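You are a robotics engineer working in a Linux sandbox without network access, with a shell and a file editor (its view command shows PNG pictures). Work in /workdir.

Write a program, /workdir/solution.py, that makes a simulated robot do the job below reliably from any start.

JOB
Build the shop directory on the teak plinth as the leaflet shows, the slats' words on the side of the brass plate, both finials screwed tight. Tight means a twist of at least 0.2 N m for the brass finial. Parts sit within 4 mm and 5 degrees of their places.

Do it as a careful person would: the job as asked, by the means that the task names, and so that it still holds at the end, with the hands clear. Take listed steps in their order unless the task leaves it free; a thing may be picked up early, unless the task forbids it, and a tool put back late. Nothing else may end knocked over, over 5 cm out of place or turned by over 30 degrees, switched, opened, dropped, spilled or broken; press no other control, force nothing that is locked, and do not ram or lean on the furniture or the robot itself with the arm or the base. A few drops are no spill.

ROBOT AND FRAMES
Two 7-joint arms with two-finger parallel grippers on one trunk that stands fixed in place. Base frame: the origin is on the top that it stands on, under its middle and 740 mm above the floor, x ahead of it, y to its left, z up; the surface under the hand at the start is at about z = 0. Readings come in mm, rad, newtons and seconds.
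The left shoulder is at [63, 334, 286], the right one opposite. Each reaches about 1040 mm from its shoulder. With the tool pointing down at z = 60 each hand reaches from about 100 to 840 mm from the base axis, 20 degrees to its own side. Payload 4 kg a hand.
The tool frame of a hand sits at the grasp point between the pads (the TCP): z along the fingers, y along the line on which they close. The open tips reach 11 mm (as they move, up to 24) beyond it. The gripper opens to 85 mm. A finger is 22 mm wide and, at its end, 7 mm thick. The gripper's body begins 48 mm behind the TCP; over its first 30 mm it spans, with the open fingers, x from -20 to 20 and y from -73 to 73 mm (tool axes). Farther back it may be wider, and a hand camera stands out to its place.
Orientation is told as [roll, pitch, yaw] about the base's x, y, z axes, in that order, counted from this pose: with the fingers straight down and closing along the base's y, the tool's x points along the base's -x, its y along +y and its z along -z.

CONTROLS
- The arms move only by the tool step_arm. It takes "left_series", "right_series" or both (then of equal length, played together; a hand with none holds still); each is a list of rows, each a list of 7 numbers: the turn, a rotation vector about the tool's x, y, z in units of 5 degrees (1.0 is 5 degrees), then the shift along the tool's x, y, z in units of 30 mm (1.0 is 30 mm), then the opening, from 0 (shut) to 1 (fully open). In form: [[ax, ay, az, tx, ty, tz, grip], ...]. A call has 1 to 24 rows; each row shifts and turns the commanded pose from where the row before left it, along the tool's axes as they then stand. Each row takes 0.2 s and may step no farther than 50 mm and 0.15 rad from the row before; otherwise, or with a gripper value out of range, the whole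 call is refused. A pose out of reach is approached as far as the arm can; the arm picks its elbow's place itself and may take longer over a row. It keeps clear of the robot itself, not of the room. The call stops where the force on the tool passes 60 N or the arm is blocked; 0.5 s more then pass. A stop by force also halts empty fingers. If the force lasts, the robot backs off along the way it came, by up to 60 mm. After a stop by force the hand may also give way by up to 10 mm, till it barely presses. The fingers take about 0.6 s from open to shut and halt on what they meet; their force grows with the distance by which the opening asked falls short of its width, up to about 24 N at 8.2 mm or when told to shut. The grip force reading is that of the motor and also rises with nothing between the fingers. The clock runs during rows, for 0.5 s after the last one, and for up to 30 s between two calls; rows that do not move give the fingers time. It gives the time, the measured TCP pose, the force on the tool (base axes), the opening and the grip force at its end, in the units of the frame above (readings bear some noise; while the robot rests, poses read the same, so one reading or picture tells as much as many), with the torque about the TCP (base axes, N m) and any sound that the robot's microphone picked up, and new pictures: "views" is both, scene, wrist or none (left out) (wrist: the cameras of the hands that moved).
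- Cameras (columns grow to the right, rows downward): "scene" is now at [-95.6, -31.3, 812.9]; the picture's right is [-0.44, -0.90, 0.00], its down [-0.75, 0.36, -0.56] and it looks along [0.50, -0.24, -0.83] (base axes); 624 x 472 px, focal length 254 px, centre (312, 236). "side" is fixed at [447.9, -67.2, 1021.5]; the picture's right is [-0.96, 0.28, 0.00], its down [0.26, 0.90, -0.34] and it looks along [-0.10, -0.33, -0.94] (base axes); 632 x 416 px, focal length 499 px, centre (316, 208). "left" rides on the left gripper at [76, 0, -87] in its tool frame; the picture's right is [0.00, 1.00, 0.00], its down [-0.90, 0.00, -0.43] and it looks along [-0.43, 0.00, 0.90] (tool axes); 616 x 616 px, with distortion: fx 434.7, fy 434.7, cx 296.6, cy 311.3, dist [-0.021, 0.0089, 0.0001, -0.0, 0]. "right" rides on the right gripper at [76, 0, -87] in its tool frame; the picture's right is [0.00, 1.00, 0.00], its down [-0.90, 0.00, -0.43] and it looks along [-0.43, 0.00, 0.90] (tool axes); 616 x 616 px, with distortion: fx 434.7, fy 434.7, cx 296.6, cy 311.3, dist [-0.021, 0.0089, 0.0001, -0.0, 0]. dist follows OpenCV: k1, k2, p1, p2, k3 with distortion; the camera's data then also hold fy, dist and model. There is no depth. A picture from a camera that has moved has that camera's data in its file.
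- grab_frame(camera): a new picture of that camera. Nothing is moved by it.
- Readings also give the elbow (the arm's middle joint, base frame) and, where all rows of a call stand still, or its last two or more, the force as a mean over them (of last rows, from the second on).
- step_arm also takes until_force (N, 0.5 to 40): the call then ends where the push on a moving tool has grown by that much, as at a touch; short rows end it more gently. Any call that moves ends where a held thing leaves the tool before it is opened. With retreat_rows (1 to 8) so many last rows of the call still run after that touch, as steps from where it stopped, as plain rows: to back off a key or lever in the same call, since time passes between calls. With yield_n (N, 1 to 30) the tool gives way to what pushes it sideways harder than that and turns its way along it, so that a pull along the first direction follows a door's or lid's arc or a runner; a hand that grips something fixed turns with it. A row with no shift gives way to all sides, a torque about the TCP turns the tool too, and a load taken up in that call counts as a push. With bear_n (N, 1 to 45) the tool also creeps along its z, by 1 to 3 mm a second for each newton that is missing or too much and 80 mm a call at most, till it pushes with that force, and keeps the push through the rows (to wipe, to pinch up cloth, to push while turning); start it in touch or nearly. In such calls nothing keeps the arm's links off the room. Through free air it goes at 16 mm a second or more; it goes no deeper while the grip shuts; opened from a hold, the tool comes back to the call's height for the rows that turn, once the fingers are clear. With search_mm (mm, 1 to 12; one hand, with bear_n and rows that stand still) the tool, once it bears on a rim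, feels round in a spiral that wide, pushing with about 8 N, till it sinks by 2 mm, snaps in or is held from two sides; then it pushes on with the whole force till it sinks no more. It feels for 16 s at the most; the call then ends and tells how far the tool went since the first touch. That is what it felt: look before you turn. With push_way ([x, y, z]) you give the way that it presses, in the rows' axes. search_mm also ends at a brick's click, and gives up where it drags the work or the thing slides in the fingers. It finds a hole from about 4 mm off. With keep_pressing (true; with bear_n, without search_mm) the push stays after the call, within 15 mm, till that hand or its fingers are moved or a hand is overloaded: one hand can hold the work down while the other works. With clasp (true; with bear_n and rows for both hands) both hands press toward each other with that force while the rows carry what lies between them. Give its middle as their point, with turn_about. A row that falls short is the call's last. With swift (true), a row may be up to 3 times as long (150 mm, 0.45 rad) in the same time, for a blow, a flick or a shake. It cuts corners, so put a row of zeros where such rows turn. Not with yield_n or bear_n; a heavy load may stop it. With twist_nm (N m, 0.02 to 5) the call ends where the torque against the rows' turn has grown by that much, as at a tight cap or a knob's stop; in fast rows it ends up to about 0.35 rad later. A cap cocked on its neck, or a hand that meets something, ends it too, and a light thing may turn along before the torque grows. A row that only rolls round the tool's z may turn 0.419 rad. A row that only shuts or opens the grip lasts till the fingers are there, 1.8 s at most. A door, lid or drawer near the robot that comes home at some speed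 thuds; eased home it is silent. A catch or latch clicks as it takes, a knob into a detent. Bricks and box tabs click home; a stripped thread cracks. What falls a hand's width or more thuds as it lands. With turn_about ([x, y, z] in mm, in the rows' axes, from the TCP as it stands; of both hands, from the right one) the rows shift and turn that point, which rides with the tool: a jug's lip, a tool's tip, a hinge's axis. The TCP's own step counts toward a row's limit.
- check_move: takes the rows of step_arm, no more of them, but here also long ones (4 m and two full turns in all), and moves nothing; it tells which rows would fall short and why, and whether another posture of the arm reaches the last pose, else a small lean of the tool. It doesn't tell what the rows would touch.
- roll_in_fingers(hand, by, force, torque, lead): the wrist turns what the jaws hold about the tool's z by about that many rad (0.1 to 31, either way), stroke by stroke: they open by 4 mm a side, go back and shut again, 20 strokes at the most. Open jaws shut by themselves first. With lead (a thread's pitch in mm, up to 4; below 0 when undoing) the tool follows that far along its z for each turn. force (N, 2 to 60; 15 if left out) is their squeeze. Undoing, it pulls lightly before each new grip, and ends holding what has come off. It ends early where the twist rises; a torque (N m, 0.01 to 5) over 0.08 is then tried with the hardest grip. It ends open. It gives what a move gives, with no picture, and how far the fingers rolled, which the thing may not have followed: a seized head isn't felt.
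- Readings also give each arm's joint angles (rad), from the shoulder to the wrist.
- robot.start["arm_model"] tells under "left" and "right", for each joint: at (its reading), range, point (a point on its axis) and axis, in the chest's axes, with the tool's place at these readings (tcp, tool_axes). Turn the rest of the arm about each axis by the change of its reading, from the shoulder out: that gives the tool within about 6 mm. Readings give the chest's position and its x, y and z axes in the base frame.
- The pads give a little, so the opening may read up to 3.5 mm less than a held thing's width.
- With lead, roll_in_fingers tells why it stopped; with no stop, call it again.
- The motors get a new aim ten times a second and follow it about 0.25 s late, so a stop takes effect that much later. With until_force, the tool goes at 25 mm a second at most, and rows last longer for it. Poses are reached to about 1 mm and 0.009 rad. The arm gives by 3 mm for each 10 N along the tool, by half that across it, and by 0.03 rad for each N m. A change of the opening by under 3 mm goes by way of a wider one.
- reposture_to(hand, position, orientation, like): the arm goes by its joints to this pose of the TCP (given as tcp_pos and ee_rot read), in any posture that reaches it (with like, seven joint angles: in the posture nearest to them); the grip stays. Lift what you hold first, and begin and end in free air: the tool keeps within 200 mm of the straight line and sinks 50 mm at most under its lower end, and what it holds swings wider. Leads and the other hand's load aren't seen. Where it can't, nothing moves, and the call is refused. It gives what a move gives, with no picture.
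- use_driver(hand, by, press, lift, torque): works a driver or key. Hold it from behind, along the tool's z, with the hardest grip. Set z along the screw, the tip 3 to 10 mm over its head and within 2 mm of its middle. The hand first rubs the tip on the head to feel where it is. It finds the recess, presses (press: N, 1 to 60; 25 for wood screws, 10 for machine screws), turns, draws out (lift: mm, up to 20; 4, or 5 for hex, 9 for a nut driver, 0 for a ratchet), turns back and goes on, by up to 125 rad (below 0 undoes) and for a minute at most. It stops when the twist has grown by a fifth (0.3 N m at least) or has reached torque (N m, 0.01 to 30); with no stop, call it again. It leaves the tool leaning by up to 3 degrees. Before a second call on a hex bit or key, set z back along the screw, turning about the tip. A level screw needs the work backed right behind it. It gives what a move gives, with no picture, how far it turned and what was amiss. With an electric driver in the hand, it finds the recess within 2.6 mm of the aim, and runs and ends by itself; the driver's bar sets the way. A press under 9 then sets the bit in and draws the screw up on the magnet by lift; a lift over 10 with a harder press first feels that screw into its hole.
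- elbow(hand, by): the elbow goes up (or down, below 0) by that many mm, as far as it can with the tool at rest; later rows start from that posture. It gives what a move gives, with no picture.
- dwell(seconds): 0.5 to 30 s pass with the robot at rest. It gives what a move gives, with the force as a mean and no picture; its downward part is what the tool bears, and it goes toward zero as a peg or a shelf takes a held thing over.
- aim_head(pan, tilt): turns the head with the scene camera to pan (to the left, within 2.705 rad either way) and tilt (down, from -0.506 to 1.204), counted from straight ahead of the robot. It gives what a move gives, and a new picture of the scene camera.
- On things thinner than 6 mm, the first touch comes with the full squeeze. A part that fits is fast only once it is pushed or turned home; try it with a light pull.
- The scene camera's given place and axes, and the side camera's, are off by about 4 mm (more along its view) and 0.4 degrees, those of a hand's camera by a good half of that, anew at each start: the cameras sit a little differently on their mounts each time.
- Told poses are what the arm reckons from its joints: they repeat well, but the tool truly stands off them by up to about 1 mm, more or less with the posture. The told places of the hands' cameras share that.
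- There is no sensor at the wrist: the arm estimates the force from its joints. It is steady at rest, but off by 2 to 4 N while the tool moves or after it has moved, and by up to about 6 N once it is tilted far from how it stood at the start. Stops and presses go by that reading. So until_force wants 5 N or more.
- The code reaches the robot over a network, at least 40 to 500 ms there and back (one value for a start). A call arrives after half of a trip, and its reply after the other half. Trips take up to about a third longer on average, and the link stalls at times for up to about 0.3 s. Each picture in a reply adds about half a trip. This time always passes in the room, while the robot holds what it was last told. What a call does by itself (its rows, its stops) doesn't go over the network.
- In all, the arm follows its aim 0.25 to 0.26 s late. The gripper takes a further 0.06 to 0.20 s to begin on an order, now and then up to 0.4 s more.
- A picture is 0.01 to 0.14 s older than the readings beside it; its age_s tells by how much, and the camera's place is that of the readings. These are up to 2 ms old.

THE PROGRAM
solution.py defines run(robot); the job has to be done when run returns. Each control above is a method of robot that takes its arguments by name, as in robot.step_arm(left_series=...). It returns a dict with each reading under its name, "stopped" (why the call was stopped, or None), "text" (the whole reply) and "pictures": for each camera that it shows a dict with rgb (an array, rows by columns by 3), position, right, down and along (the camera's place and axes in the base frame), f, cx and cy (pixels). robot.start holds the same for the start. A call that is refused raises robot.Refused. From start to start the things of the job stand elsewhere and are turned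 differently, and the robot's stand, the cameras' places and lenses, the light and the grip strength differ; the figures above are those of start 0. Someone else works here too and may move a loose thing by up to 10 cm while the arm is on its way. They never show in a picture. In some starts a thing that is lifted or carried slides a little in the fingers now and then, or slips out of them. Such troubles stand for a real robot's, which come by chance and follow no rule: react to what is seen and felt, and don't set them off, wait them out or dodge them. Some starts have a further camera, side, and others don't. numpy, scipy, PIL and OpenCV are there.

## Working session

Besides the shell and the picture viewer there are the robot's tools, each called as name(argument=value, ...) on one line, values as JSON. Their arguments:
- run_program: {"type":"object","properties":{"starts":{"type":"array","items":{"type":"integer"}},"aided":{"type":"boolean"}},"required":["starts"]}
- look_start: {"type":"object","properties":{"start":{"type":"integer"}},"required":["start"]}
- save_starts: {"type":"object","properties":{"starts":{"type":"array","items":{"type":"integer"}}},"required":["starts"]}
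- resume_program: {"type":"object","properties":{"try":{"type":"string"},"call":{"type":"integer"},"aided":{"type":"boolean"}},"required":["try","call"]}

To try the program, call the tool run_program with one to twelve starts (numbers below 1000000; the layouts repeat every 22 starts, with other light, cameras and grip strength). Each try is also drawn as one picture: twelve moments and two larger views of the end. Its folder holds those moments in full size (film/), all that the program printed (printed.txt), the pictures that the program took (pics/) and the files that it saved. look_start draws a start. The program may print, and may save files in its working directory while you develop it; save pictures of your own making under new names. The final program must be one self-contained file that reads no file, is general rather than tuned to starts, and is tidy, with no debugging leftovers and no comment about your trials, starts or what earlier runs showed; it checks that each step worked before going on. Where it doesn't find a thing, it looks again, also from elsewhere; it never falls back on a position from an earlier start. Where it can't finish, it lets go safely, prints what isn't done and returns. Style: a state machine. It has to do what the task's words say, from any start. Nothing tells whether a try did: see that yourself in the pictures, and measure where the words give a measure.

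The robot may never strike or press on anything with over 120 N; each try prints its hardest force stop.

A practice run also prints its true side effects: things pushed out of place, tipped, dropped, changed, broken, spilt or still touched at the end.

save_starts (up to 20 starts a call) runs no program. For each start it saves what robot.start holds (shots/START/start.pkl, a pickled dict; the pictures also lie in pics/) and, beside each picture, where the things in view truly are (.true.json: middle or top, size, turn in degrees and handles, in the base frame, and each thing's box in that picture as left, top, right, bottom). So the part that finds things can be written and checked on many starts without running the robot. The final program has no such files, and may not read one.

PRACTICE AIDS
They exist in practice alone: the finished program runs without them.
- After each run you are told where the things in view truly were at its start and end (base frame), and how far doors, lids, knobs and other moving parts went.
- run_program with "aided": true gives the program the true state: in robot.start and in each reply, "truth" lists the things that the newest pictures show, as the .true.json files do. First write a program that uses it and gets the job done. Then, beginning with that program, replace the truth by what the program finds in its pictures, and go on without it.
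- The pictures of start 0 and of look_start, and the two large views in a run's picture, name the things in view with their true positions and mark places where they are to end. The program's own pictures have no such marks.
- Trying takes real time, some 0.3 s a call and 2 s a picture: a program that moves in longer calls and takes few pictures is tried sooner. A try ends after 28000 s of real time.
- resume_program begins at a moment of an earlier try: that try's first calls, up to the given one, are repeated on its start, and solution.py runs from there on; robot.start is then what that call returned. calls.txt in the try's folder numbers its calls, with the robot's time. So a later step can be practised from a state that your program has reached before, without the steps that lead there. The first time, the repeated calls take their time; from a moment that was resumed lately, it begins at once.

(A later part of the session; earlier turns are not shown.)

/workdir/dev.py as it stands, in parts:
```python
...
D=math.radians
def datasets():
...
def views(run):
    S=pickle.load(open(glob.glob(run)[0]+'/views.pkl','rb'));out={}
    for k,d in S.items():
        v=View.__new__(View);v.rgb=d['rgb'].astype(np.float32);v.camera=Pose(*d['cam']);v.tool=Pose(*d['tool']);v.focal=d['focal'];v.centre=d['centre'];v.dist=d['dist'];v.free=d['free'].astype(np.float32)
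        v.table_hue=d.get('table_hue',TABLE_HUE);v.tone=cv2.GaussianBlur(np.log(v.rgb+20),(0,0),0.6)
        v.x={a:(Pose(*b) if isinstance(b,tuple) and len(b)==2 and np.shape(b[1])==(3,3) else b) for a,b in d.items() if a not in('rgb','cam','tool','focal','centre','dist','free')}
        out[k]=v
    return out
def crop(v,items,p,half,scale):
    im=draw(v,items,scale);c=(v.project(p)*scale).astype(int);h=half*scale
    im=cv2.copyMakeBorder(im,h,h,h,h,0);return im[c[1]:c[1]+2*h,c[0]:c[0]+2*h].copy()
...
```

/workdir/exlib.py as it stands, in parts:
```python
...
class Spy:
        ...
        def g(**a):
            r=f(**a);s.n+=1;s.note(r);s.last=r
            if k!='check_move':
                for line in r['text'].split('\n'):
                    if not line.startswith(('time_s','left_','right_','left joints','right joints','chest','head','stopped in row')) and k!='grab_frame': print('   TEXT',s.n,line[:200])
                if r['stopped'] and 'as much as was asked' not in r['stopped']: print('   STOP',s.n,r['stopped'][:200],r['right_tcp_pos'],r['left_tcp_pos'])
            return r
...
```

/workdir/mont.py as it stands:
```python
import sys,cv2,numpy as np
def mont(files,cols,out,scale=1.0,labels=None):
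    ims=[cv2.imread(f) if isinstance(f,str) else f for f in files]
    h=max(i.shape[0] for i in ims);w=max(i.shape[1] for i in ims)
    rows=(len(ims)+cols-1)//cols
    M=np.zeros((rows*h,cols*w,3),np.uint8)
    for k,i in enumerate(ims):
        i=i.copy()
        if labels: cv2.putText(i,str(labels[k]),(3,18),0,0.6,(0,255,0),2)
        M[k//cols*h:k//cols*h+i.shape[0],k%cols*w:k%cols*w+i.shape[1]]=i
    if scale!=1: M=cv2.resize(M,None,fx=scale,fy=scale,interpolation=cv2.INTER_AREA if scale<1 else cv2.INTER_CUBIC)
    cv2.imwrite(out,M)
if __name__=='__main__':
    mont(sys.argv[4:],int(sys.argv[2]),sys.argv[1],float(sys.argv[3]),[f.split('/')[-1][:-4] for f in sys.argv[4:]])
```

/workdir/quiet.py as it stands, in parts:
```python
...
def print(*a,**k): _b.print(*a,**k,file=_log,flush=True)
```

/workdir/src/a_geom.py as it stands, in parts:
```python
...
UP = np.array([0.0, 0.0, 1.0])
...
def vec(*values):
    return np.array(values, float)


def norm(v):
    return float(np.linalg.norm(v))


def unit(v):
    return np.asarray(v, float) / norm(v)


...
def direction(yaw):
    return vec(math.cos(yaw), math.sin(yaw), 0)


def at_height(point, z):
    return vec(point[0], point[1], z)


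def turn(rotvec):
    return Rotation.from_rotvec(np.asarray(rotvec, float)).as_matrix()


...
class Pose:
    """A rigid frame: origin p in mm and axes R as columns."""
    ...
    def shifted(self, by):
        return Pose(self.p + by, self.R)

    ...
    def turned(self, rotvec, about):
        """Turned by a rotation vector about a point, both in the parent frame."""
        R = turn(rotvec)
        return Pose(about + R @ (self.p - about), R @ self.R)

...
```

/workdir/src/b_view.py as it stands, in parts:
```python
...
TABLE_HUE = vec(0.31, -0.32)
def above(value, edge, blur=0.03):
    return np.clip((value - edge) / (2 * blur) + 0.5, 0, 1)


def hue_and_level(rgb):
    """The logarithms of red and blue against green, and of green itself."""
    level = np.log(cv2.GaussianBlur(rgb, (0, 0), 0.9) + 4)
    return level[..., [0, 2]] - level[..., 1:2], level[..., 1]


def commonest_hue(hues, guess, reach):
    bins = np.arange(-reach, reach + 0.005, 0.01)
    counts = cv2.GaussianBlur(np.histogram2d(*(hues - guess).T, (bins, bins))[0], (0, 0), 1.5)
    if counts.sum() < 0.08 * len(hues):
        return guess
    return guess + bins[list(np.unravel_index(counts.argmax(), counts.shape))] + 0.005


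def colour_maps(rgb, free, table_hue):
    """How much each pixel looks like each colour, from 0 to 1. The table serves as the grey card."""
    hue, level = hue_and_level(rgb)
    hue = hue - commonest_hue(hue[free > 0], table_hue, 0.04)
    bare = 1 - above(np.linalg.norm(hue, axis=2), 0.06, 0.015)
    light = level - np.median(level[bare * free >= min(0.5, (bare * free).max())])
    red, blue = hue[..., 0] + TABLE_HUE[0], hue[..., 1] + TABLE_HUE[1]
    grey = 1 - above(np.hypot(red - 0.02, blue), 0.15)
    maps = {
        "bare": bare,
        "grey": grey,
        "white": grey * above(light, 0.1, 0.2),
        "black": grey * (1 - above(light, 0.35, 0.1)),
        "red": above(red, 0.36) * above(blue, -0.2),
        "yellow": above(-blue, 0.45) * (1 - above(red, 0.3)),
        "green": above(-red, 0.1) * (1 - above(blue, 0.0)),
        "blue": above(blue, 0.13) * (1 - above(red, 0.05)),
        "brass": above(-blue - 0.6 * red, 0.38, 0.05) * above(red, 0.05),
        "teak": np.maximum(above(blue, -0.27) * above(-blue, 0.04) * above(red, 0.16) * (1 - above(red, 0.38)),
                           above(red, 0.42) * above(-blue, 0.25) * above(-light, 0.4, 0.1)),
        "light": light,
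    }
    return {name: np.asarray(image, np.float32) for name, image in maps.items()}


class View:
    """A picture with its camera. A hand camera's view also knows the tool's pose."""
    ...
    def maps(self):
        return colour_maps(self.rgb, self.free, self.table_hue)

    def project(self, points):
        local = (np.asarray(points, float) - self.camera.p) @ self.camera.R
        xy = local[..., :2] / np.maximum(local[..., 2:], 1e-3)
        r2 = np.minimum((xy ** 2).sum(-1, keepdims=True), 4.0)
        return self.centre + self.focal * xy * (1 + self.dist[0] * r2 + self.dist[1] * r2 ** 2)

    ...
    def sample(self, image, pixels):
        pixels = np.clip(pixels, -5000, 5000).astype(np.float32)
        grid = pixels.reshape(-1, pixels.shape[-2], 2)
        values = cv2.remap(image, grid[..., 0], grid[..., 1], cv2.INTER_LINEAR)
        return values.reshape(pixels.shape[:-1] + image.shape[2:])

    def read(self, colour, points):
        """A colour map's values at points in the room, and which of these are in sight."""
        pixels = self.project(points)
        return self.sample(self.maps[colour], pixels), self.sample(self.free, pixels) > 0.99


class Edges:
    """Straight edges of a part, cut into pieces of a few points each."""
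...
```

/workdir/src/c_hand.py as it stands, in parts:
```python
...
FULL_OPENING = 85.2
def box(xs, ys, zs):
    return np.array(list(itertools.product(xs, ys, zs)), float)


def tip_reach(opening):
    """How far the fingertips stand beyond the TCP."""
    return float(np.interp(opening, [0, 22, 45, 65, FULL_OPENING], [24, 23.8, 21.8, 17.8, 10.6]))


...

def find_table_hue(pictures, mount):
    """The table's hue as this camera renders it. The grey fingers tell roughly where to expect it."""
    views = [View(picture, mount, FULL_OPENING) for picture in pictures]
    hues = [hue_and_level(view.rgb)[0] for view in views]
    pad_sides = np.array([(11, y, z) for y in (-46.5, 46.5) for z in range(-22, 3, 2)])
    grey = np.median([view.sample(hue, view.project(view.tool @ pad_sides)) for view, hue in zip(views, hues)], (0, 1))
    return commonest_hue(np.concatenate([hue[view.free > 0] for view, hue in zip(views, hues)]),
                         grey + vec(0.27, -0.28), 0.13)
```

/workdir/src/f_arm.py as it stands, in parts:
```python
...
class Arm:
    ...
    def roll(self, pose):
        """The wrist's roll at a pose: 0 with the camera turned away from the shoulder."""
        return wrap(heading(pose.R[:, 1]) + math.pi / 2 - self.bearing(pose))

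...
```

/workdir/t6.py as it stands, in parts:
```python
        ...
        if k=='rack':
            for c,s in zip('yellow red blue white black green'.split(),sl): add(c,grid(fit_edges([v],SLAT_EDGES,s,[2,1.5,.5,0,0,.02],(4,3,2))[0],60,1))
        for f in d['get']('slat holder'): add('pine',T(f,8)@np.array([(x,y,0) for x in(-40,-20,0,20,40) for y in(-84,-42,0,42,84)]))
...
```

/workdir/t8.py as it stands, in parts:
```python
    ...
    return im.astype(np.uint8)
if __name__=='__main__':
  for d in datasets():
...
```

run_program(starts=[7], aided=true)

```text
start 7: the program ran to its end; ended at 210 s after 122 calls; force stops 0; side effects: none; picture: runs/015_start7/film.png
truly, at the start (base frame, mm): teak plinth middle [387.0, -417.0, 20.0], turned -40.0 degrees; top rail middle [467.0, -657.0, 7.0], turned -42.0 degrees; grooved post middle [631.0, -566.0, 112.0], turned -47.0 degrees; grooved post middle [685.0, -624.0, 112.0], turned -47.0 degrees; name slat middle [82.0, -122.0, 21.0], turned -43.0 degrees; name slat middle [24.0, -184.0, 21.0], turned -43.0 degrees; name slat middle [168.0, -30.0, 21.0], turned -43.0 degrees; name slat middle [111.0, -92.0, 21.0], turned -43.0 degrees; name slat middle [53.0, -153.0, 21.0], turned -43.0 degrees; name slat middle [139.0, -61.0, 21.0], turned -43.0 degrees; brass finial middle [349.0, -561.0, 12.0], turned -42.0 degrees; brass finial middle [587.0, -508.0, 12.0], turned -41.0 degrees; directory leaflet middle [597.0, -234.0, 133.0], turned -49.0 degrees; post holder middle [658.0, -595.0, 16.0], turned -47.0 degrees
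truly, at the end (base frame, mm): teak plinth middle [387.0, -417.0, 20.0], turned -40.0 degrees; top rail middle [467.0, -657.0, 7.0], turned -42.0 degrees; grooved post middle [631.0, -566.0, 112.0], turned -47.0 degrees; grooved post middle [685.0, -624.0, 112.0], turned -47.0 degrees; name slat middle [82.0, -122.0, 21.0], turned -43.0 degrees; name slat middle [24.0, -184.0, 21.0], turned -43.0 degrees; name slat middle [168.0, -30.0, 21.0], turned -43.0 degrees; name slat middle [111.0, -92.0, 21.0], turned -43.0 degrees; name slat middle [53.0, -153.0, 21.0], turned -43.0 degrees; name slat middle [139.0, -61.0, 21.0], turned -43.0 degrees; brass finial middle [237.0, -287.0, 13.0], turned 165.0 degrees; brass finial middle [587.0, -508.0, 12.0], turned -41.0 degrees; slat holder middle [96.0, -107.0, 9.0], turned -43.0 degrees; directory leaflet middle [597.0, -234.0, 133.0], turned -49.0 degrees
```

```bash
cd /workdir && cat $(ls -d runs/* | tail -1)/log.txt; cat > t10.py <<'E'
from dev import *
V=views('runs/015*')
ims=[crop(v,[],v.x['f'].p,70,2) for k,v in V.items()]
mont(ims,6,'tmp/m.png',labels=list(V))
E
python t10.py
```

```text
0 {'centre': [281.0, -230.0, 12.0], 'size': [27.0, 27.0, 24.0], 'yaw': -40.0, 'tilt': 0, 'foot_top_z': [0.0, 24.0]}
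   TEXT 23 heard: thud
1 {'centre': [290.0, -319.0, 13.0], 'size': [27.0, 27.0, 24.0], 'yaw': -129.0, 'tilt': 90, 'foot_top_z': [-4.0, 31.0]}
   TEXT 27 right hand out of reach, approached as far as the arm can: row 8 (row 8: joint 4 at its end (1 is at the shoulder); short by 14.0 mm and 0.0 rad)
   STOP 35 stopped in row 4 (right hand): the held thing left the tool; the commanded pose is now the measured one [290.9, -308.3, 53.7] [542.6, -20.2, 303.9]
2 {'centre': [292.0, -316.0, 13.0], 'size': [27.0, 27.0, 24.0], 'yaw': -123.0, 'tilt': 85, 'foot_top_z': [-6.0, 32.0]}
   TEXT 40 right hand out of reach, approached as far as the arm can: row 9 (row 9: joint 4 at its end (1 is at the shoulder); short by 14.0 mm and 0.0 rad)
   TEXT 48 right hand out of reach, approached as far as the arm can: row 2 (row 2: joint 4 at its end (1 is at the shoulder); short by 7.0 mm and 0.035 rad)
   STOP 48 stopped in row 2 (right hand): the held thing left the tool; the commanded pose is now the measured one [290.7, -311.7, 29.2] [542.7, -20.0, 304.0]
3 {'centre': [317.0, -287.0, 13.0], 'size': [27.0, 27.0, 24.0], 'yaw': 42.0, 'tilt': 89, 'foot_top_z': [-5.0, 32.0]}
   TEXT 62 heard: thud
4 {'centre': [273.0, -227.0, 12.0], 'size': [27.0, 27.0, 24.0], 'yaw': 66.0, 'tilt': 180, 'foot_top_z': [0.0, 24.0]}
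   TEXT 75 heard: thud
5 {'centre': [237.0, -287.0, 13.0], 'size': [27.0, 27.0, 24.0], 'yaw': 165.0, 'tilt': 85, 'foot_top_z': [-6.0, 32.0]}
   TEXT 79 right hand out of reach, approached as far as the arm can: row 7 (row 7: joint 4 at its end (1 is at the shoulder); short by 20.0 mm and 0.0 rad)
   TEXT 83 right hand out of reach, approached as far as the arm can: row 4 (row 4: joint 4 at its end (1 is at the shoulder); short by 5.0 mm and 0.087 rad)
   TEXT 85 right hand out of reach, approached as far as the arm can: row 1 (row 1: joint 4 at its end (1 is at the shoulder); short by 17.0 mm and 0.0 rad)
empty
6 {'centre': [237.0, -287.0, 13.0], 'size': [27.0, 27.0, 24.0], 'yaw': 165.0, 'tilt': 85, 'foot_top_z': [-6.0, 32.0]}
   TEXT 92 right hand out of reach, approached as far as the arm can: row 7 (row 7: joint 4 at its end (1 is at the shoulder); short by 20.0 mm and 0.0 rad)
   TEXT 96 right hand out of reach, approached as far as the arm can: row 4 (row 4: joint 4 at its end (1 is at the shoulder); short by 5.0 mm and 0.087 rad)
   TEXT 98 right hand out of reach, approached as far as the arm can: row 1 (row 1: joint 4 at its end (1 is at the shoulder); short by 17.0 mm and 0.0 rad)
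empty
7 {'centre': [237.0, -287.0, 13.0], 'size': [27.0, 27.0, 24.0], 'yaw': 165.0, 'tilt': 85, 'foot_top_z': [-6.0, 32.0]}
   TEXT 105 right hand out of reach, approached as far as the arm can: row 7 (row 7: joint 4 at its end (1 is at the shoulder); short by 19.0 mm and 0.0 rad)
   TEXT 109 right hand out of reach, approached as far as the arm can: row 4 (row 4: joint 4 at its end (1 is at the shoulder); short by 5.0 mm and 0.087 rad)
   TEXT 111 right hand out of reach, approached as far as the arm can: row 1 (row 1: joint 4 at its end (1 is at the shoulder); short by 17.0 mm and 0.0 rad)
empty
8 {'centre': [237.0, -287.0, 13.0], 'size': [27.0, 27.0, 24.0], 'yaw': 165.0, 'tilt': 85, 'foot_top_z': [-6.0, 32.0]}
   TEXT 118 right hand out of reach, approached as far as the arm can: row 7 (row 7: joint 4 at its end (1 is at the shoulder); short by 20.0 mm and 0.0 rad)
   TEXT 122 right hand out of reach, approached as far as the arm can: row 4 (row 4: joint 4 at its end (1 is at the shoulder); short by 5.0 mm and 0.087 rad)
```

View /workdir/tmp/m.png

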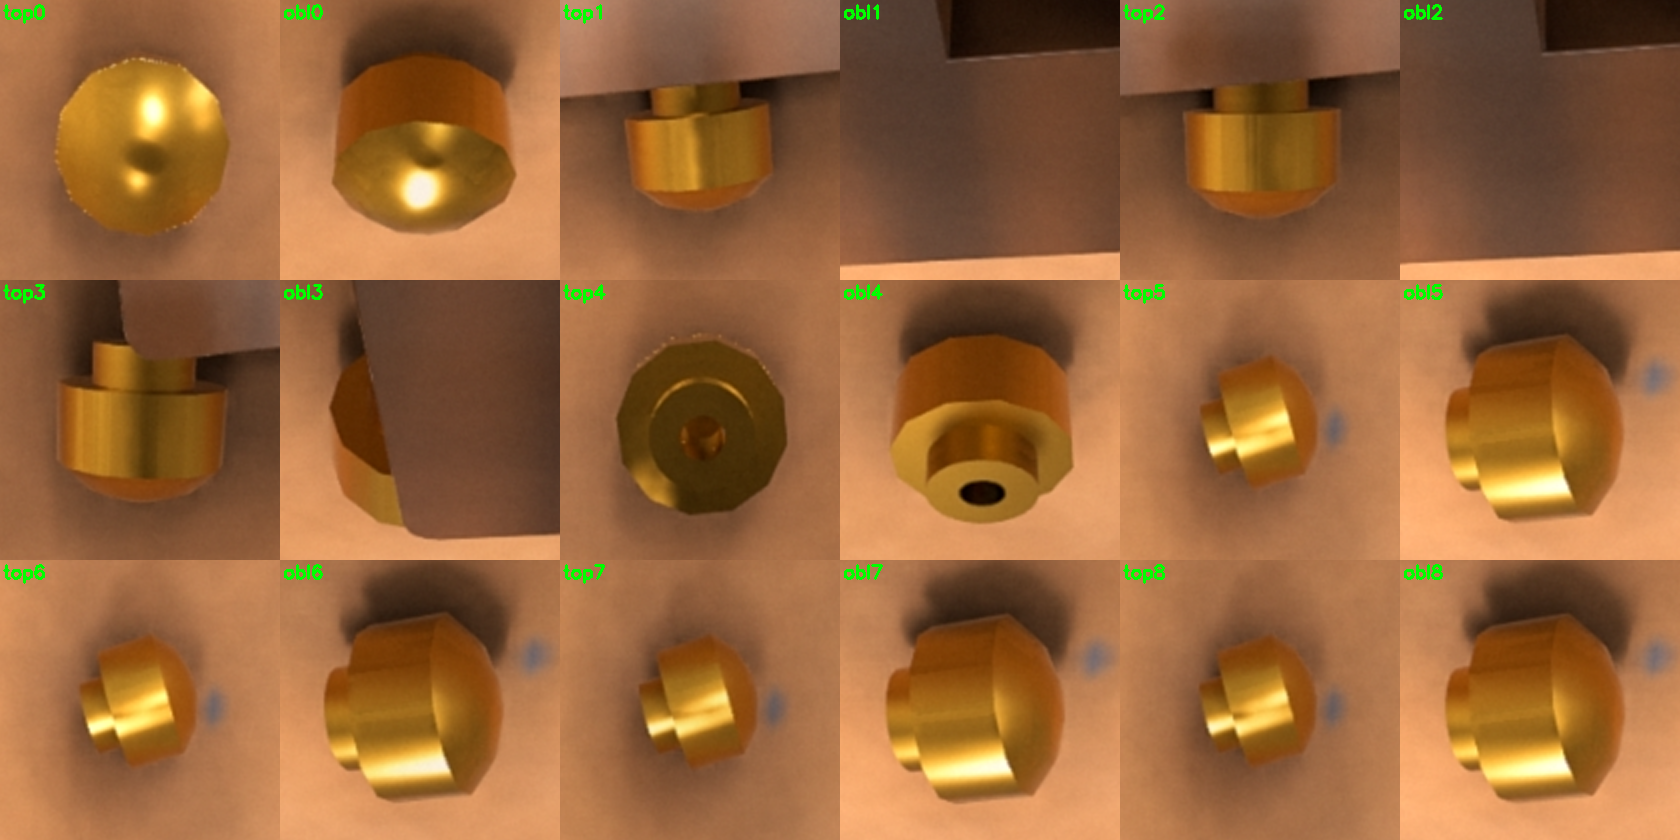

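```bash
cd /workdir
python - <<'E'
s=open('/workdir/src/c_hand.py').read()
s=s[:s.index('def find_table_hue')]
s+='''def find_table_hue(pictures, mount):
    """The hue of the table in front of the trunk, as this camera renders it."""
    spots = box(np.arange(120, 450, 6), np.arange(-480, 0, 6), [0])
    hues = []
    for picture in pictures:
        view = View(picture, mount, FULL_OPENING)
        pixels = view.project(spots)
        hues.append(view.sample(hue_and_level(view.rgb)[0], pixels)[view.sample(view.free, pixels) > 0.99])
    return commonest_hue(np.concatenate(hues), TABLE_HUE, 0.6)


def hand_points(opening):
    """Points on the hand and wrist, in the tool frame, for judging clearances."""
    tip, gap = tip_reach(opening), opening / 2
    points = []
    for side in (-1, 1):
        points += [box([-9, 0, 9], [side * gap, side * (gap + 7)], [tip]),
                   box([-11, 0, 11], [side * gap, side * (gap + 7)], [tip - 5, tip - 14]),
                   box([-11, 11], [side * gap, side * (gap + 15)], [tip - 24, tip - 36]),
                   box([-20, 0, 20], [side * (gap + 10), side * (gap + 28)], [tip - 48]),
                   box([-20, 0, 20], [side * 12, side * 38, side * max(63, gap + 31)], [-48, -75])]
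    points += [box([-51, -35], [-20, 0, 20], [-82, -118]),
               box([62, 80, 98], [-22, 0, 22], [-82, -113]),
               box([87], [-45, 0, 45], [-135, -162])]
    points += [[vec(0, 0, -height) + 46 * direction(k * math.pi / 4) for k in range(8)]
               for height in range(115, 370, 50)]
    return np.vstack(points)


'''
open('/workdir/src/c_hand.py','w').write(s)
s=open('/workdir/src/b_view.py').read()
s=s.replace('''        "light": light,''','''        "pine": above(-hue[..., 0], 0.04, 0.015) * above(hue[..., 0], -0.14) * (1 - above(abs(hue[..., 1]), 0.12)),
        "light": light,''')
s=s.replace("if counts.sum() < 0.08 * len(hues):","if counts.sum() <= 0.08 * len(hues):")
open('/workdir/src/b_view.py','w').write(s)
E
cat > src/d_parts.py <<'E'
# ---------------------------------------------------------------- the parts
# A part's frame has its origin in the middle of its body, with z up and x along its length when it is in place.
# The brass plate and the words face -y. A post's groove faces +x.

SLAT_ORDER = ("blue", "yellow", "green", "white", "red", "black")
PLINTH_SIZE = vec(250, 110, 39)
POST_SIZE = vec(22, 22, 188)
SLAT_SIZE = vec(150, 6, 26)
RAIL_SIZE = vec(200, 28, 14)
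FINIAL_SIZE = vec(26.8, 26.8, 24)
SOCKET_X, SOCKET_WIDTH, SOCKET_DEPTH = 79.0, 22.7, 30.6
GROOVE_FLOOR, GROOVE_MOUTH = 3.6, 10.0
STUD_X, STUD_LENGTH = -3.0, 23.0
HOLE_X, HOLE_RADIUS = 82.0, 3.6
FRAME_HEIGHT = POST_SIZE[2] - SOCKET_DEPTH

UPRIGHT = np.eye(3)
ON_FACE = turn([math.pi / 2, 0, 0])
ON_END = turn([0, math.pi / 2, 0])
UPSIDE_DOWN = turn([math.pi, 0, 0])


def corners(size):
    return box(*[(-side / 2, side / 2) for side in size])


def rim(size, z, x=0.0, trim=0.0, face=UP):
    """The four edges of a level rectangle, shortened by trim at the corners."""
    a, b = size[0] / 2, size[1] / 2
    return ([((x - a + trim, s * b, z), (x + a - trim, s * b, z), face, (0, s, 0)) for s in (-1, 1)]
            + [((x + s * a, trim - b, z), (x + s * a, b - trim, z), face, (s, 0, 0)) for s in (-1, 1)])


def uprights(size):
    return [(corner, corner * [1, 1, -1], np.sign(corner) * [1, 0, 0], np.sign(corner) * [0, 1, 0])
            for corner in corners(size)[::2]]


def circle(radius, z, x=0.0, count=12):
    return np.array([vec(x, 0, z) + radius * direction(2 * math.pi * k / count) for k in range(count)])


def ring(radius, z, x=0.0, count=12):
    points = circle(radius, z, x, count)
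    return [(a, b, UP, unit((a + b) / 2 - vec(x, 0, z))) for a, b in zip(points, np.roll(points, 1, 0))]


def post_top():
    half, mouth = POST_SIZE[0] / 2, GROOVE_MOUTH / 2
    outline = [(half, -mouth), (half, -half), (-half, -half), (-half, half), (half, half), (half, mouth),
               (GROOVE_FLOOR, mouth), (GROOVE_FLOOR, -mouth), (half, -mouth)]
    return [((*a, POST_SIZE[2] / 2), (*b, POST_SIZE[2] / 2), UP) for a, b in zip(outline, outline[1:])]


SOCKET_EDGES = Edges([edge for x in (-SOCKET_X, SOCKET_X)
                      for edge in rim([SOCKET_WIDTH] * 2, PLINTH_SIZE[2] / 2, x, trim=1)], 4, dark=-1)
PLINTH_OUTLINE = Edges(rim(PLINTH_SIZE, PLINTH_SIZE[2] / 2, trim=7), 12)
POST_TOP_EDGES = Edges(post_top(), 3)
HELD_POST_EDGES = (POST_TOP_EDGES + Edges(uprights(POST_SIZE), 12)
                   + Edges(rim(POST_SIZE, -POST_SIZE[2] / 2, trim=1, face=-UP), 3, dark=1))
SLAT_EDGES = Edges(rim(SLAT_SIZE, SLAT_SIZE[2] / 2), 6)
HOLE_EDGES = Edges([edge for x in (-HOLE_X, HOLE_X) for edge in ring(HOLE_RADIUS, RAIL_SIZE[2] / 2, x, 8)])
RAIL_EDGES = Edges(rim(RAIL_SIZE, RAIL_SIZE[2] / 2, trim=4), 8) + HOLE_EDGES


class Thing:
    """A box-like thing on the table: what it looks like, and where it was last seen."""

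    def __init__(self, name, size, colour, rests=((UPRIGHT, 0),), edges=None):
        """rests lists the ways it can lie: an attitude and the height of what it lies on."""
        self.name, self.size, self.colour, self.rests, self.edges = name, size, colour, rests, edges
        self.pose = None
        self.fitted = False

    def bodies(self, pose):
        """The convex bodies that show in its colour, as their corners in the room."""
        return [pose @ corners(self.size)]

    def bulk(self):
        """Points all over it, in its own frame."""
        return box(*[np.linspace(-side / 2, side / 2, 2 + int(side / 8)) for side in self.size])

    def half_height(self, R):
        return float(np.abs(R[2]) @ self.size) / 2

    def resting(self, place, yaw, attitude, floor=0.0):
        return Pose(at_height(place, floor + self.half_height(attitude)), turn(UP * yaw) @ attitude)

    def patch(self, attitude):
        """Length and width of the coloured patch that it makes from above, and its height over the middle."""
        length, width, _ = np.abs(attitude) @ self.size
        return length, max(width, 10), 0.5 * self.half_height(attitude)


class Post(Thing):
    """A polished post: only the face that looks up is bright, the others mirror the table."""

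    def __init__(self, name):
        rests = [(UPRIGHT, 6), (UPRIGHT, 0), (UPRIGHT, 39), (ON_END, 0), (ON_END, 39)]
        super().__init__(name, POST_SIZE, "white", rests, POST_TOP_EDGES)

    def bodies(self, pose):
        axis = np.abs(pose.R[2]).argmax()
        points = corners(self.size)
        return [pose @ points[points[:, axis] * pose.R[2, axis] > 0]]

    def bulk(self):
        return np.vstack([super().bulk(), circle(3, POST_SIZE[2] / 2 + STUD_LENGTH, STUD_X, 4)])

    def patch(self, attitude):
        return *super().patch(attitude)[:2], self.half_height(attitude)


class Slat(Thing):
    def __init__(self, colour):
        rests = [(UPRIGHT, 8), (UPRIGHT, 0), (UPRIGHT, 39), (ON_FACE, 0), (ON_FACE, 34), (ON_FACE, 39)]
        super().__init__(colour + " slat", SLAT_SIZE, colour, rests, SLAT_EDGES)
        self.words = None


class Rail(Thing):
    def __init__(self):
        rests = [(attitude, floor) for attitude in (UPRIGHT, ON_FACE) for floor in (0, 39)]
        super().__init__("top rail", RAIL_SIZE, "teak", rests, RAIL_EDGES)


class Finial(Thing):
    HEAD = np.vstack([circle(13.5, -6), circle(13.5, 7), circle(7, 10.8), [[0, 0, 12]]])
    NECK = np.vstack([circle(8, -12), circle(8, -6)])

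    def __init__(self, name):
        rests = [(attitude, floor) for attitude in (UPRIGHT, ON_END, UPSIDE_DOWN) for floor in (0, 39)]
        super().__init__(name, FINIAL_SIZE, "brass", rests)

    def bodies(self, pose):
        return [pose @ self.HEAD, pose @ self.NECK]

    def bulk(self):
        return np.vstack([self.HEAD, self.NECK])

    def patch(self, attitude):
        return 22, 22, 0


E
cat > src/e_find.py <<'E'
# ---------------------------------------------------------------- finding things in pictures

WORK_CENTRE, WORK_RADIUS = vec(280, -330, 0), 650.0


def level_grid(centre, radius, cell, z):
    steps = np.arange(-round(radius / cell), round(radius / cell) + 1) * cell
    return np.stack(np.meshgrid(centre[0] + steps, centre[1] + steps, [z]), -1)[:, :, 0]


def plan_view(views, colour, grid):
    """A colour's mean over the views at each point of the grid, and how many views show the point."""
    total, count = np.zeros((2, *grid.shape[:-1]), np.float32)
    for view in views:
        value, shown = view.read(colour, grid)
        total += value * shown
        count += shown
    return total / np.maximum(count, 1), count


def find_patches(views, colour, length, width, z, centre, radius, count=3):
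    """The places and headings on a level where a rectangle of that colour stands out best."""
    cell, border = (5.0, 15.0) if width > 50 else (2.5, 10.0)
    grid = level_grid(centre, radius, cell, z)
    image, _ = plan_view(views, colour, grid)
    size, middle = image.shape, (len(image) - 1) / 2
    along, across, strip = (2 * round(side / cell / 2 - 0.4) + 1 for side in (length, width, border))
    best, headings = np.full(size, -1, np.float32), np.zeros(size)
    for yaw in np.arange(0, math.pi, min(0.5, 1.1 * min(width, 25) / length)) if length > width else (0, 0.5, 1):
        spin = cv2.getRotationMatrix2D((middle, middle), math.degrees(yaw), 1)
        level = cv2.warpAffine(image, spin, size)
        sides, ends = cv2.blur(level, (along, strip)), cv2.blur(level, (strip, across))
        score = cv2.blur(level, (along, across)) - 0.4 * sum(
            np.roll(sides, s * ((across + strip) // 2 + 2), 0) + np.roll(ends, s * ((along + strip) // 2 + 2), 1)
            for s in (-1, 1))
        score = cv2.warpAffine(score, spin, size, flags=cv2.WARP_INVERSE_MAP)
        headings[score > best] = yaw
        best = np.maximum(best, score)
    patches = []
    for _ in range(count):
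        row, column = np.unravel_index(best.argmax(), size)
        if best[row, column] > 0.2:
            patches.append((grid[row, column], headings[row, column]))
        cv2.circle(best, (int(column), int(row)), round(max(0.25 * length, 20) / cell), -1, -1)
    return patches


def cover(view, thing, pose, rim_width=0):
    """The pixels in sight that a thing would cover, or those of a rim around it, and their window."""
    outlines = [np.clip(view.project(points), -2000, 2000) for points in thing.bodies(pose)]
    pixels = np.vstack(outlines)
    low = np.clip(pixels.min(0) - 2 * rim_width - 1, 0, view.free.shape[::-1]).astype(int)
    high = np.clip(pixels.max(0) + 2 * rim_width + 2, 0, view.free.shape[::-1]).astype(int)
    window = np.s_[low[1]:high[1], low[0]:high[0]]
    mask = np.zeros(view.free[window].shape, np.uint8)
    if mask.size:
        for outline in outlines:
            cv2.fillConvexPoly(mask, cv2.convexHull(np.round((outline - low) * 16).astype(np.int32)), 1, shift=4)
        if rim_width:
            inner = cv2.dilate(mask, np.ones((3, 3), np.uint8), iterations=rim_width)
            mask = cv2.dilate(inner, np.ones((3, 3), np.uint8), iterations=rim_width) - inner
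    return mask * view.free[window], window


def evidence(views, thing, pose):
    """Pixels of the right colour that the thing would cover, less those of other colours."""
    total = 0.0
    for view in views:
        mask, window = cover(view, thing, pose)
        total += float((mask * (view.maps[thing.colour][window] - 0.45)).sum())
    return total


def likeness(views, thing, pose):
    """The share of the thing that shows its colour, less the share of its surroundings that does."""
    shares = []
    for rim_width in (0, 4):
        covers = [(view, *cover(view, thing, pose, rim_width)) for view in views]
        shares.append(sum(float((mask * view.maps[thing.colour][window]).sum()) for view, mask, window in covers)
                      / (sum(float(mask.sum()) for _, mask, _ in covers) + 30))
    return shares[0] - shares[1]


def climb(views, thing, pose, steps, rounds=7):
    """Shifts and turns a pose, by shrinking steps along the room's axes, to where the evidence is best."""
    moves = np.diag(np.array(steps, float))[np.flatnonzero(steps)]
    best, chance = evidence(views, thing, pose), np.random.default_rng(0)
    for scale in np.geomspace(1, 0.06, rounds):
        mixed = np.linalg.qr(chance.normal(size=(len(moves),) * 2))[0] @ moves
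        for move in np.vstack([moves, mixed]) * scale:
            for sign in (1, -1):
                start = best
                for _ in range(6):
                    trial = pose.turned(sign * move[3:], pose.p).shifted(sign * move[:3])
                    score = evidence(views, thing, trial)
                    if score <= best:
                        break
                    pose, best = trial, score
                if best > start:
                    break
    return pose, best


def level_steps(thing, attitude):
    return vec(5, 5, 0, 0, 0, 8 / max(thing.patch(attitude)[0], 20))


def candidates(views, thing, centre=WORK_CENTRE, radius=WORK_RADIUS, rests=None):
    """The poses in which the thing might be resting, the likeliest first, each with its likeness."""
    found, searched = [], {}
    for attitude, floor in rests or thing.rests:
        length, width, lift = thing.patch(attitude)
        z = floor + thing.half_height(attitude) + lift
        key = (length, width, round(z / 20))
        if key not in searched:
            searched[key] = find_patches(views, thing.colour, length, width, z, centre, radius)
        for place, yaw in searched[key]:
            pose, _ = climb(views, thing, thing.resting(place, yaw, attitude, floor), level_steps(thing, attitude), 3)
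            found.append((likeness(views, thing, pose), pose))
    return sorted(found, key=lambda entry: -entry[0])


E
cat > t11.py <<'E'
from dev import *
import time,sys
def things():
    return [('teak plinth',Thing('plinth',PLINTH_SIZE,'teak')),('top rail',Rail()),('grooved post',Post('p')),('brass finial',Finial('f')),('post holder',Thing('h',vec(150,70,32),'pine')),('slat holder',Thing('h',vec(250,110,12),'pine'))]+[('name slat',Slat(c)) for c in SLAT_ORDER]
if __name__=='__main__':
 for d in datasets():
    if len(sys.argv)>1 and str(d['n']) not in sys.argv[1:]: continue
    vs=[d['view'](k) for k in('sur-100','sur-55','sur-10','rack')];t0=time.time();o=[]
    for n,t in things():
        c=candidates(vs,t);tr=d['get'](n)
        if n=='name slat':
            tr=sorted(tr,key=lambda q:np.array(q['centre'])@direction(D(q['yaw']+90)));tr=[tr['yellow red blue white black green'.split().index(t.colour)]]
        good=[[(s,norm((p.p-q['centre'])[:2])) for s,p in c if norm((p.p-q['centre'])[:2])<15] for q in tr]
        bad=[s for s,p in c if all(norm((p.p-q['centre'])[:2])>40 for q in tr)]
        o.append(t.name[:5]+' '+','.join('%.2f(%.0f)'%g[0] if g else 'MISS' for g in good)+('/%.2f'%bad[0] if bad else ''))
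    print(d['n'],'%.0fs'%(time.time()-t0),' '.join(o))
E
python t11.py
```

```text
0 10s plint 0.74(4)/0.25 top r 0.93(1)/0.45 p 0.74(2),0.75(3)/0.60 f 0.90(0),0.88(1)/0.77 h 0.76(5)/0.27 h 0.58(1)/0.45 blue  0.58(2)/0.71 yello 0.95(4)/0.30 green 0.52(3) white 0.57(2)/0.74 red s 0.93(1)/0.66 black MISS/0.66
1 10s plint MISS/0.34 top r MISS/0.39 p MISS,MISS/0.42 f 0.93(1),0.95(2)/0.69 h MISS/0.58 h MISS/0.66 blue  0.57(4)/0.60 yello 0.54(7) green 0.69(1)/0.48 white 0.67(4)/0.42 red s 0.19(7) black 0.77(2)/0.42
2 10s plint 0.74(4)/0.63 top r 0.90(2)/0.62 p 0.90(4),0.87(5)/0.60 f 0.94(1),0.94(1)/0.75 h 0.64(11)/0.62 h 0.48(1)/0.44 blue  0.66(2)/0.48 yello 0.99(2)/0.72 green 0.71(6)/0.47 white 0.61(4)/0.77 red s 0.93(2)/0.65 black MISS/0.56
3 8s plint 0.83(5)/0.37 top r 0.90(2)/0.44 p 0.81(2),0.83(3)/0.54 f 0.94(1),0.92(1)/0.33 h 0.82(6)/0.55 h 0.64(1)/0.49 blue  0.57(2)/0.43 yello 0.98(1)/0.61 green 0.51(5) white 0.57(4)/0.77 red s 0.97(1)/0.68 black MISS/0.52
5 8s plint 0.83(1) top r 0.93(4)/0.43 p 0.82(2),0.83(3)/0.53 f 0.89(1),0.89(1)/0.70 h 0.76(10)/0.49 h 0.61(2)/0.47 blue  0.60(2)/0.44 yello 0.96(2)/0.69 green 0.44(5)/0.24 white 0.57(5)/0.74 red s 0.92(2)/0.60 black MISS/0.70
7 8s plint 0.83(1)/0.39 top r 0.94(0)/0.44 p 0.86(4),0.86(0)/0.69 f 0.84(2),0.89(2)/0.37 h 0.61(8)/0.54 h 0.62(1)/0.43 blue  0.57(1)/0.48 yello 0.78(3)/0.67 green 0.42(5) white 0.50(3)/0.77 red s 0.53(4)/0.51 black MISS/0.77
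9 8s plint 0.85(5) top r 0.76(2)/0.49 p 0.79(0),0.80(2)/0.57 f 0.89(1),0.92(2)/0.59 h 0.72(3)/0.41 h 0.64(3)/0.48 blue  0.61(2)/0.59 yello 0.97(2)/0.29 green 0.60(4) white 0.54(3)/0.77 red s 0.73(3)/0.49 black MISS/0.70
11 7s plint 0.82(6) top r 0.79(6)/0.47 p 0.85(0),0.87(5)/0.56 f 0.82(4),0.81(4)/0.30 h 0.68(10)/0.45 h 0.64(1)/0.41 blue  0.64(2)/0.44 yello 0.96(1)/0.69 green 0.57(5) white 0.55(3)/0.75 red s 0.93(3)/0.67 black MISS/0.56
12 7s plint 0.75(3) top r 0.80(1)/0.38 p 0.68(3),0.70(3)/0.84 f 0.86(1),0.87(0)/0.30 h 0.65(7)/0.38 h 0.63(2)/0.43 blue  0.63(4)/0.45 yello 0.98(1)/0.30 green 0.56(5) white 0.53(5)/0.85 red s 0.96(2)/0.54 black MISS/0.61
14 7s plint MISS/0.82 top r MISS/0.49 p MISS,MISS/0.57 f 0.92(0),0.95(1)/0.76 h MISS/0.57 h MISS/0.59 blue  0.64(1)/0.44 yello 0.99(2) green 0.57(5) white 0.68(6)/0.33 red s 0.86(0) black 0.35(4)/0.38
17 6s plint 0.88(3) top r 0.86(3)/0.43 p 0.77(3),0.84(2)/0.62 f 0.92(1),0.90(1)/0.57 h 0.48(11)/0.58 h 0.64(2)/0.47 blue  0.68(3)/0.57 yello 0.98(1)/0.72 green 0.60(1)/0.41 white 0.58(2)/0.74 red s 0.98(2)/0.72 black MISS/0.75
19 6s plint 0.74(8)/0.35 top r 0.89(0)/0.47 p 0.86(3),0.78(1)/0.74 f 0.89(1),0.91(1)/0.68 h 0.59(2)/0.50 h MISS/0.35 blue  0.57(6)/0.50 yello 0.58(9) green 0.63(2)/0.41 white 0.67(4)/0.65 red s 0.22(5) black 0.89(4)/0.64
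```

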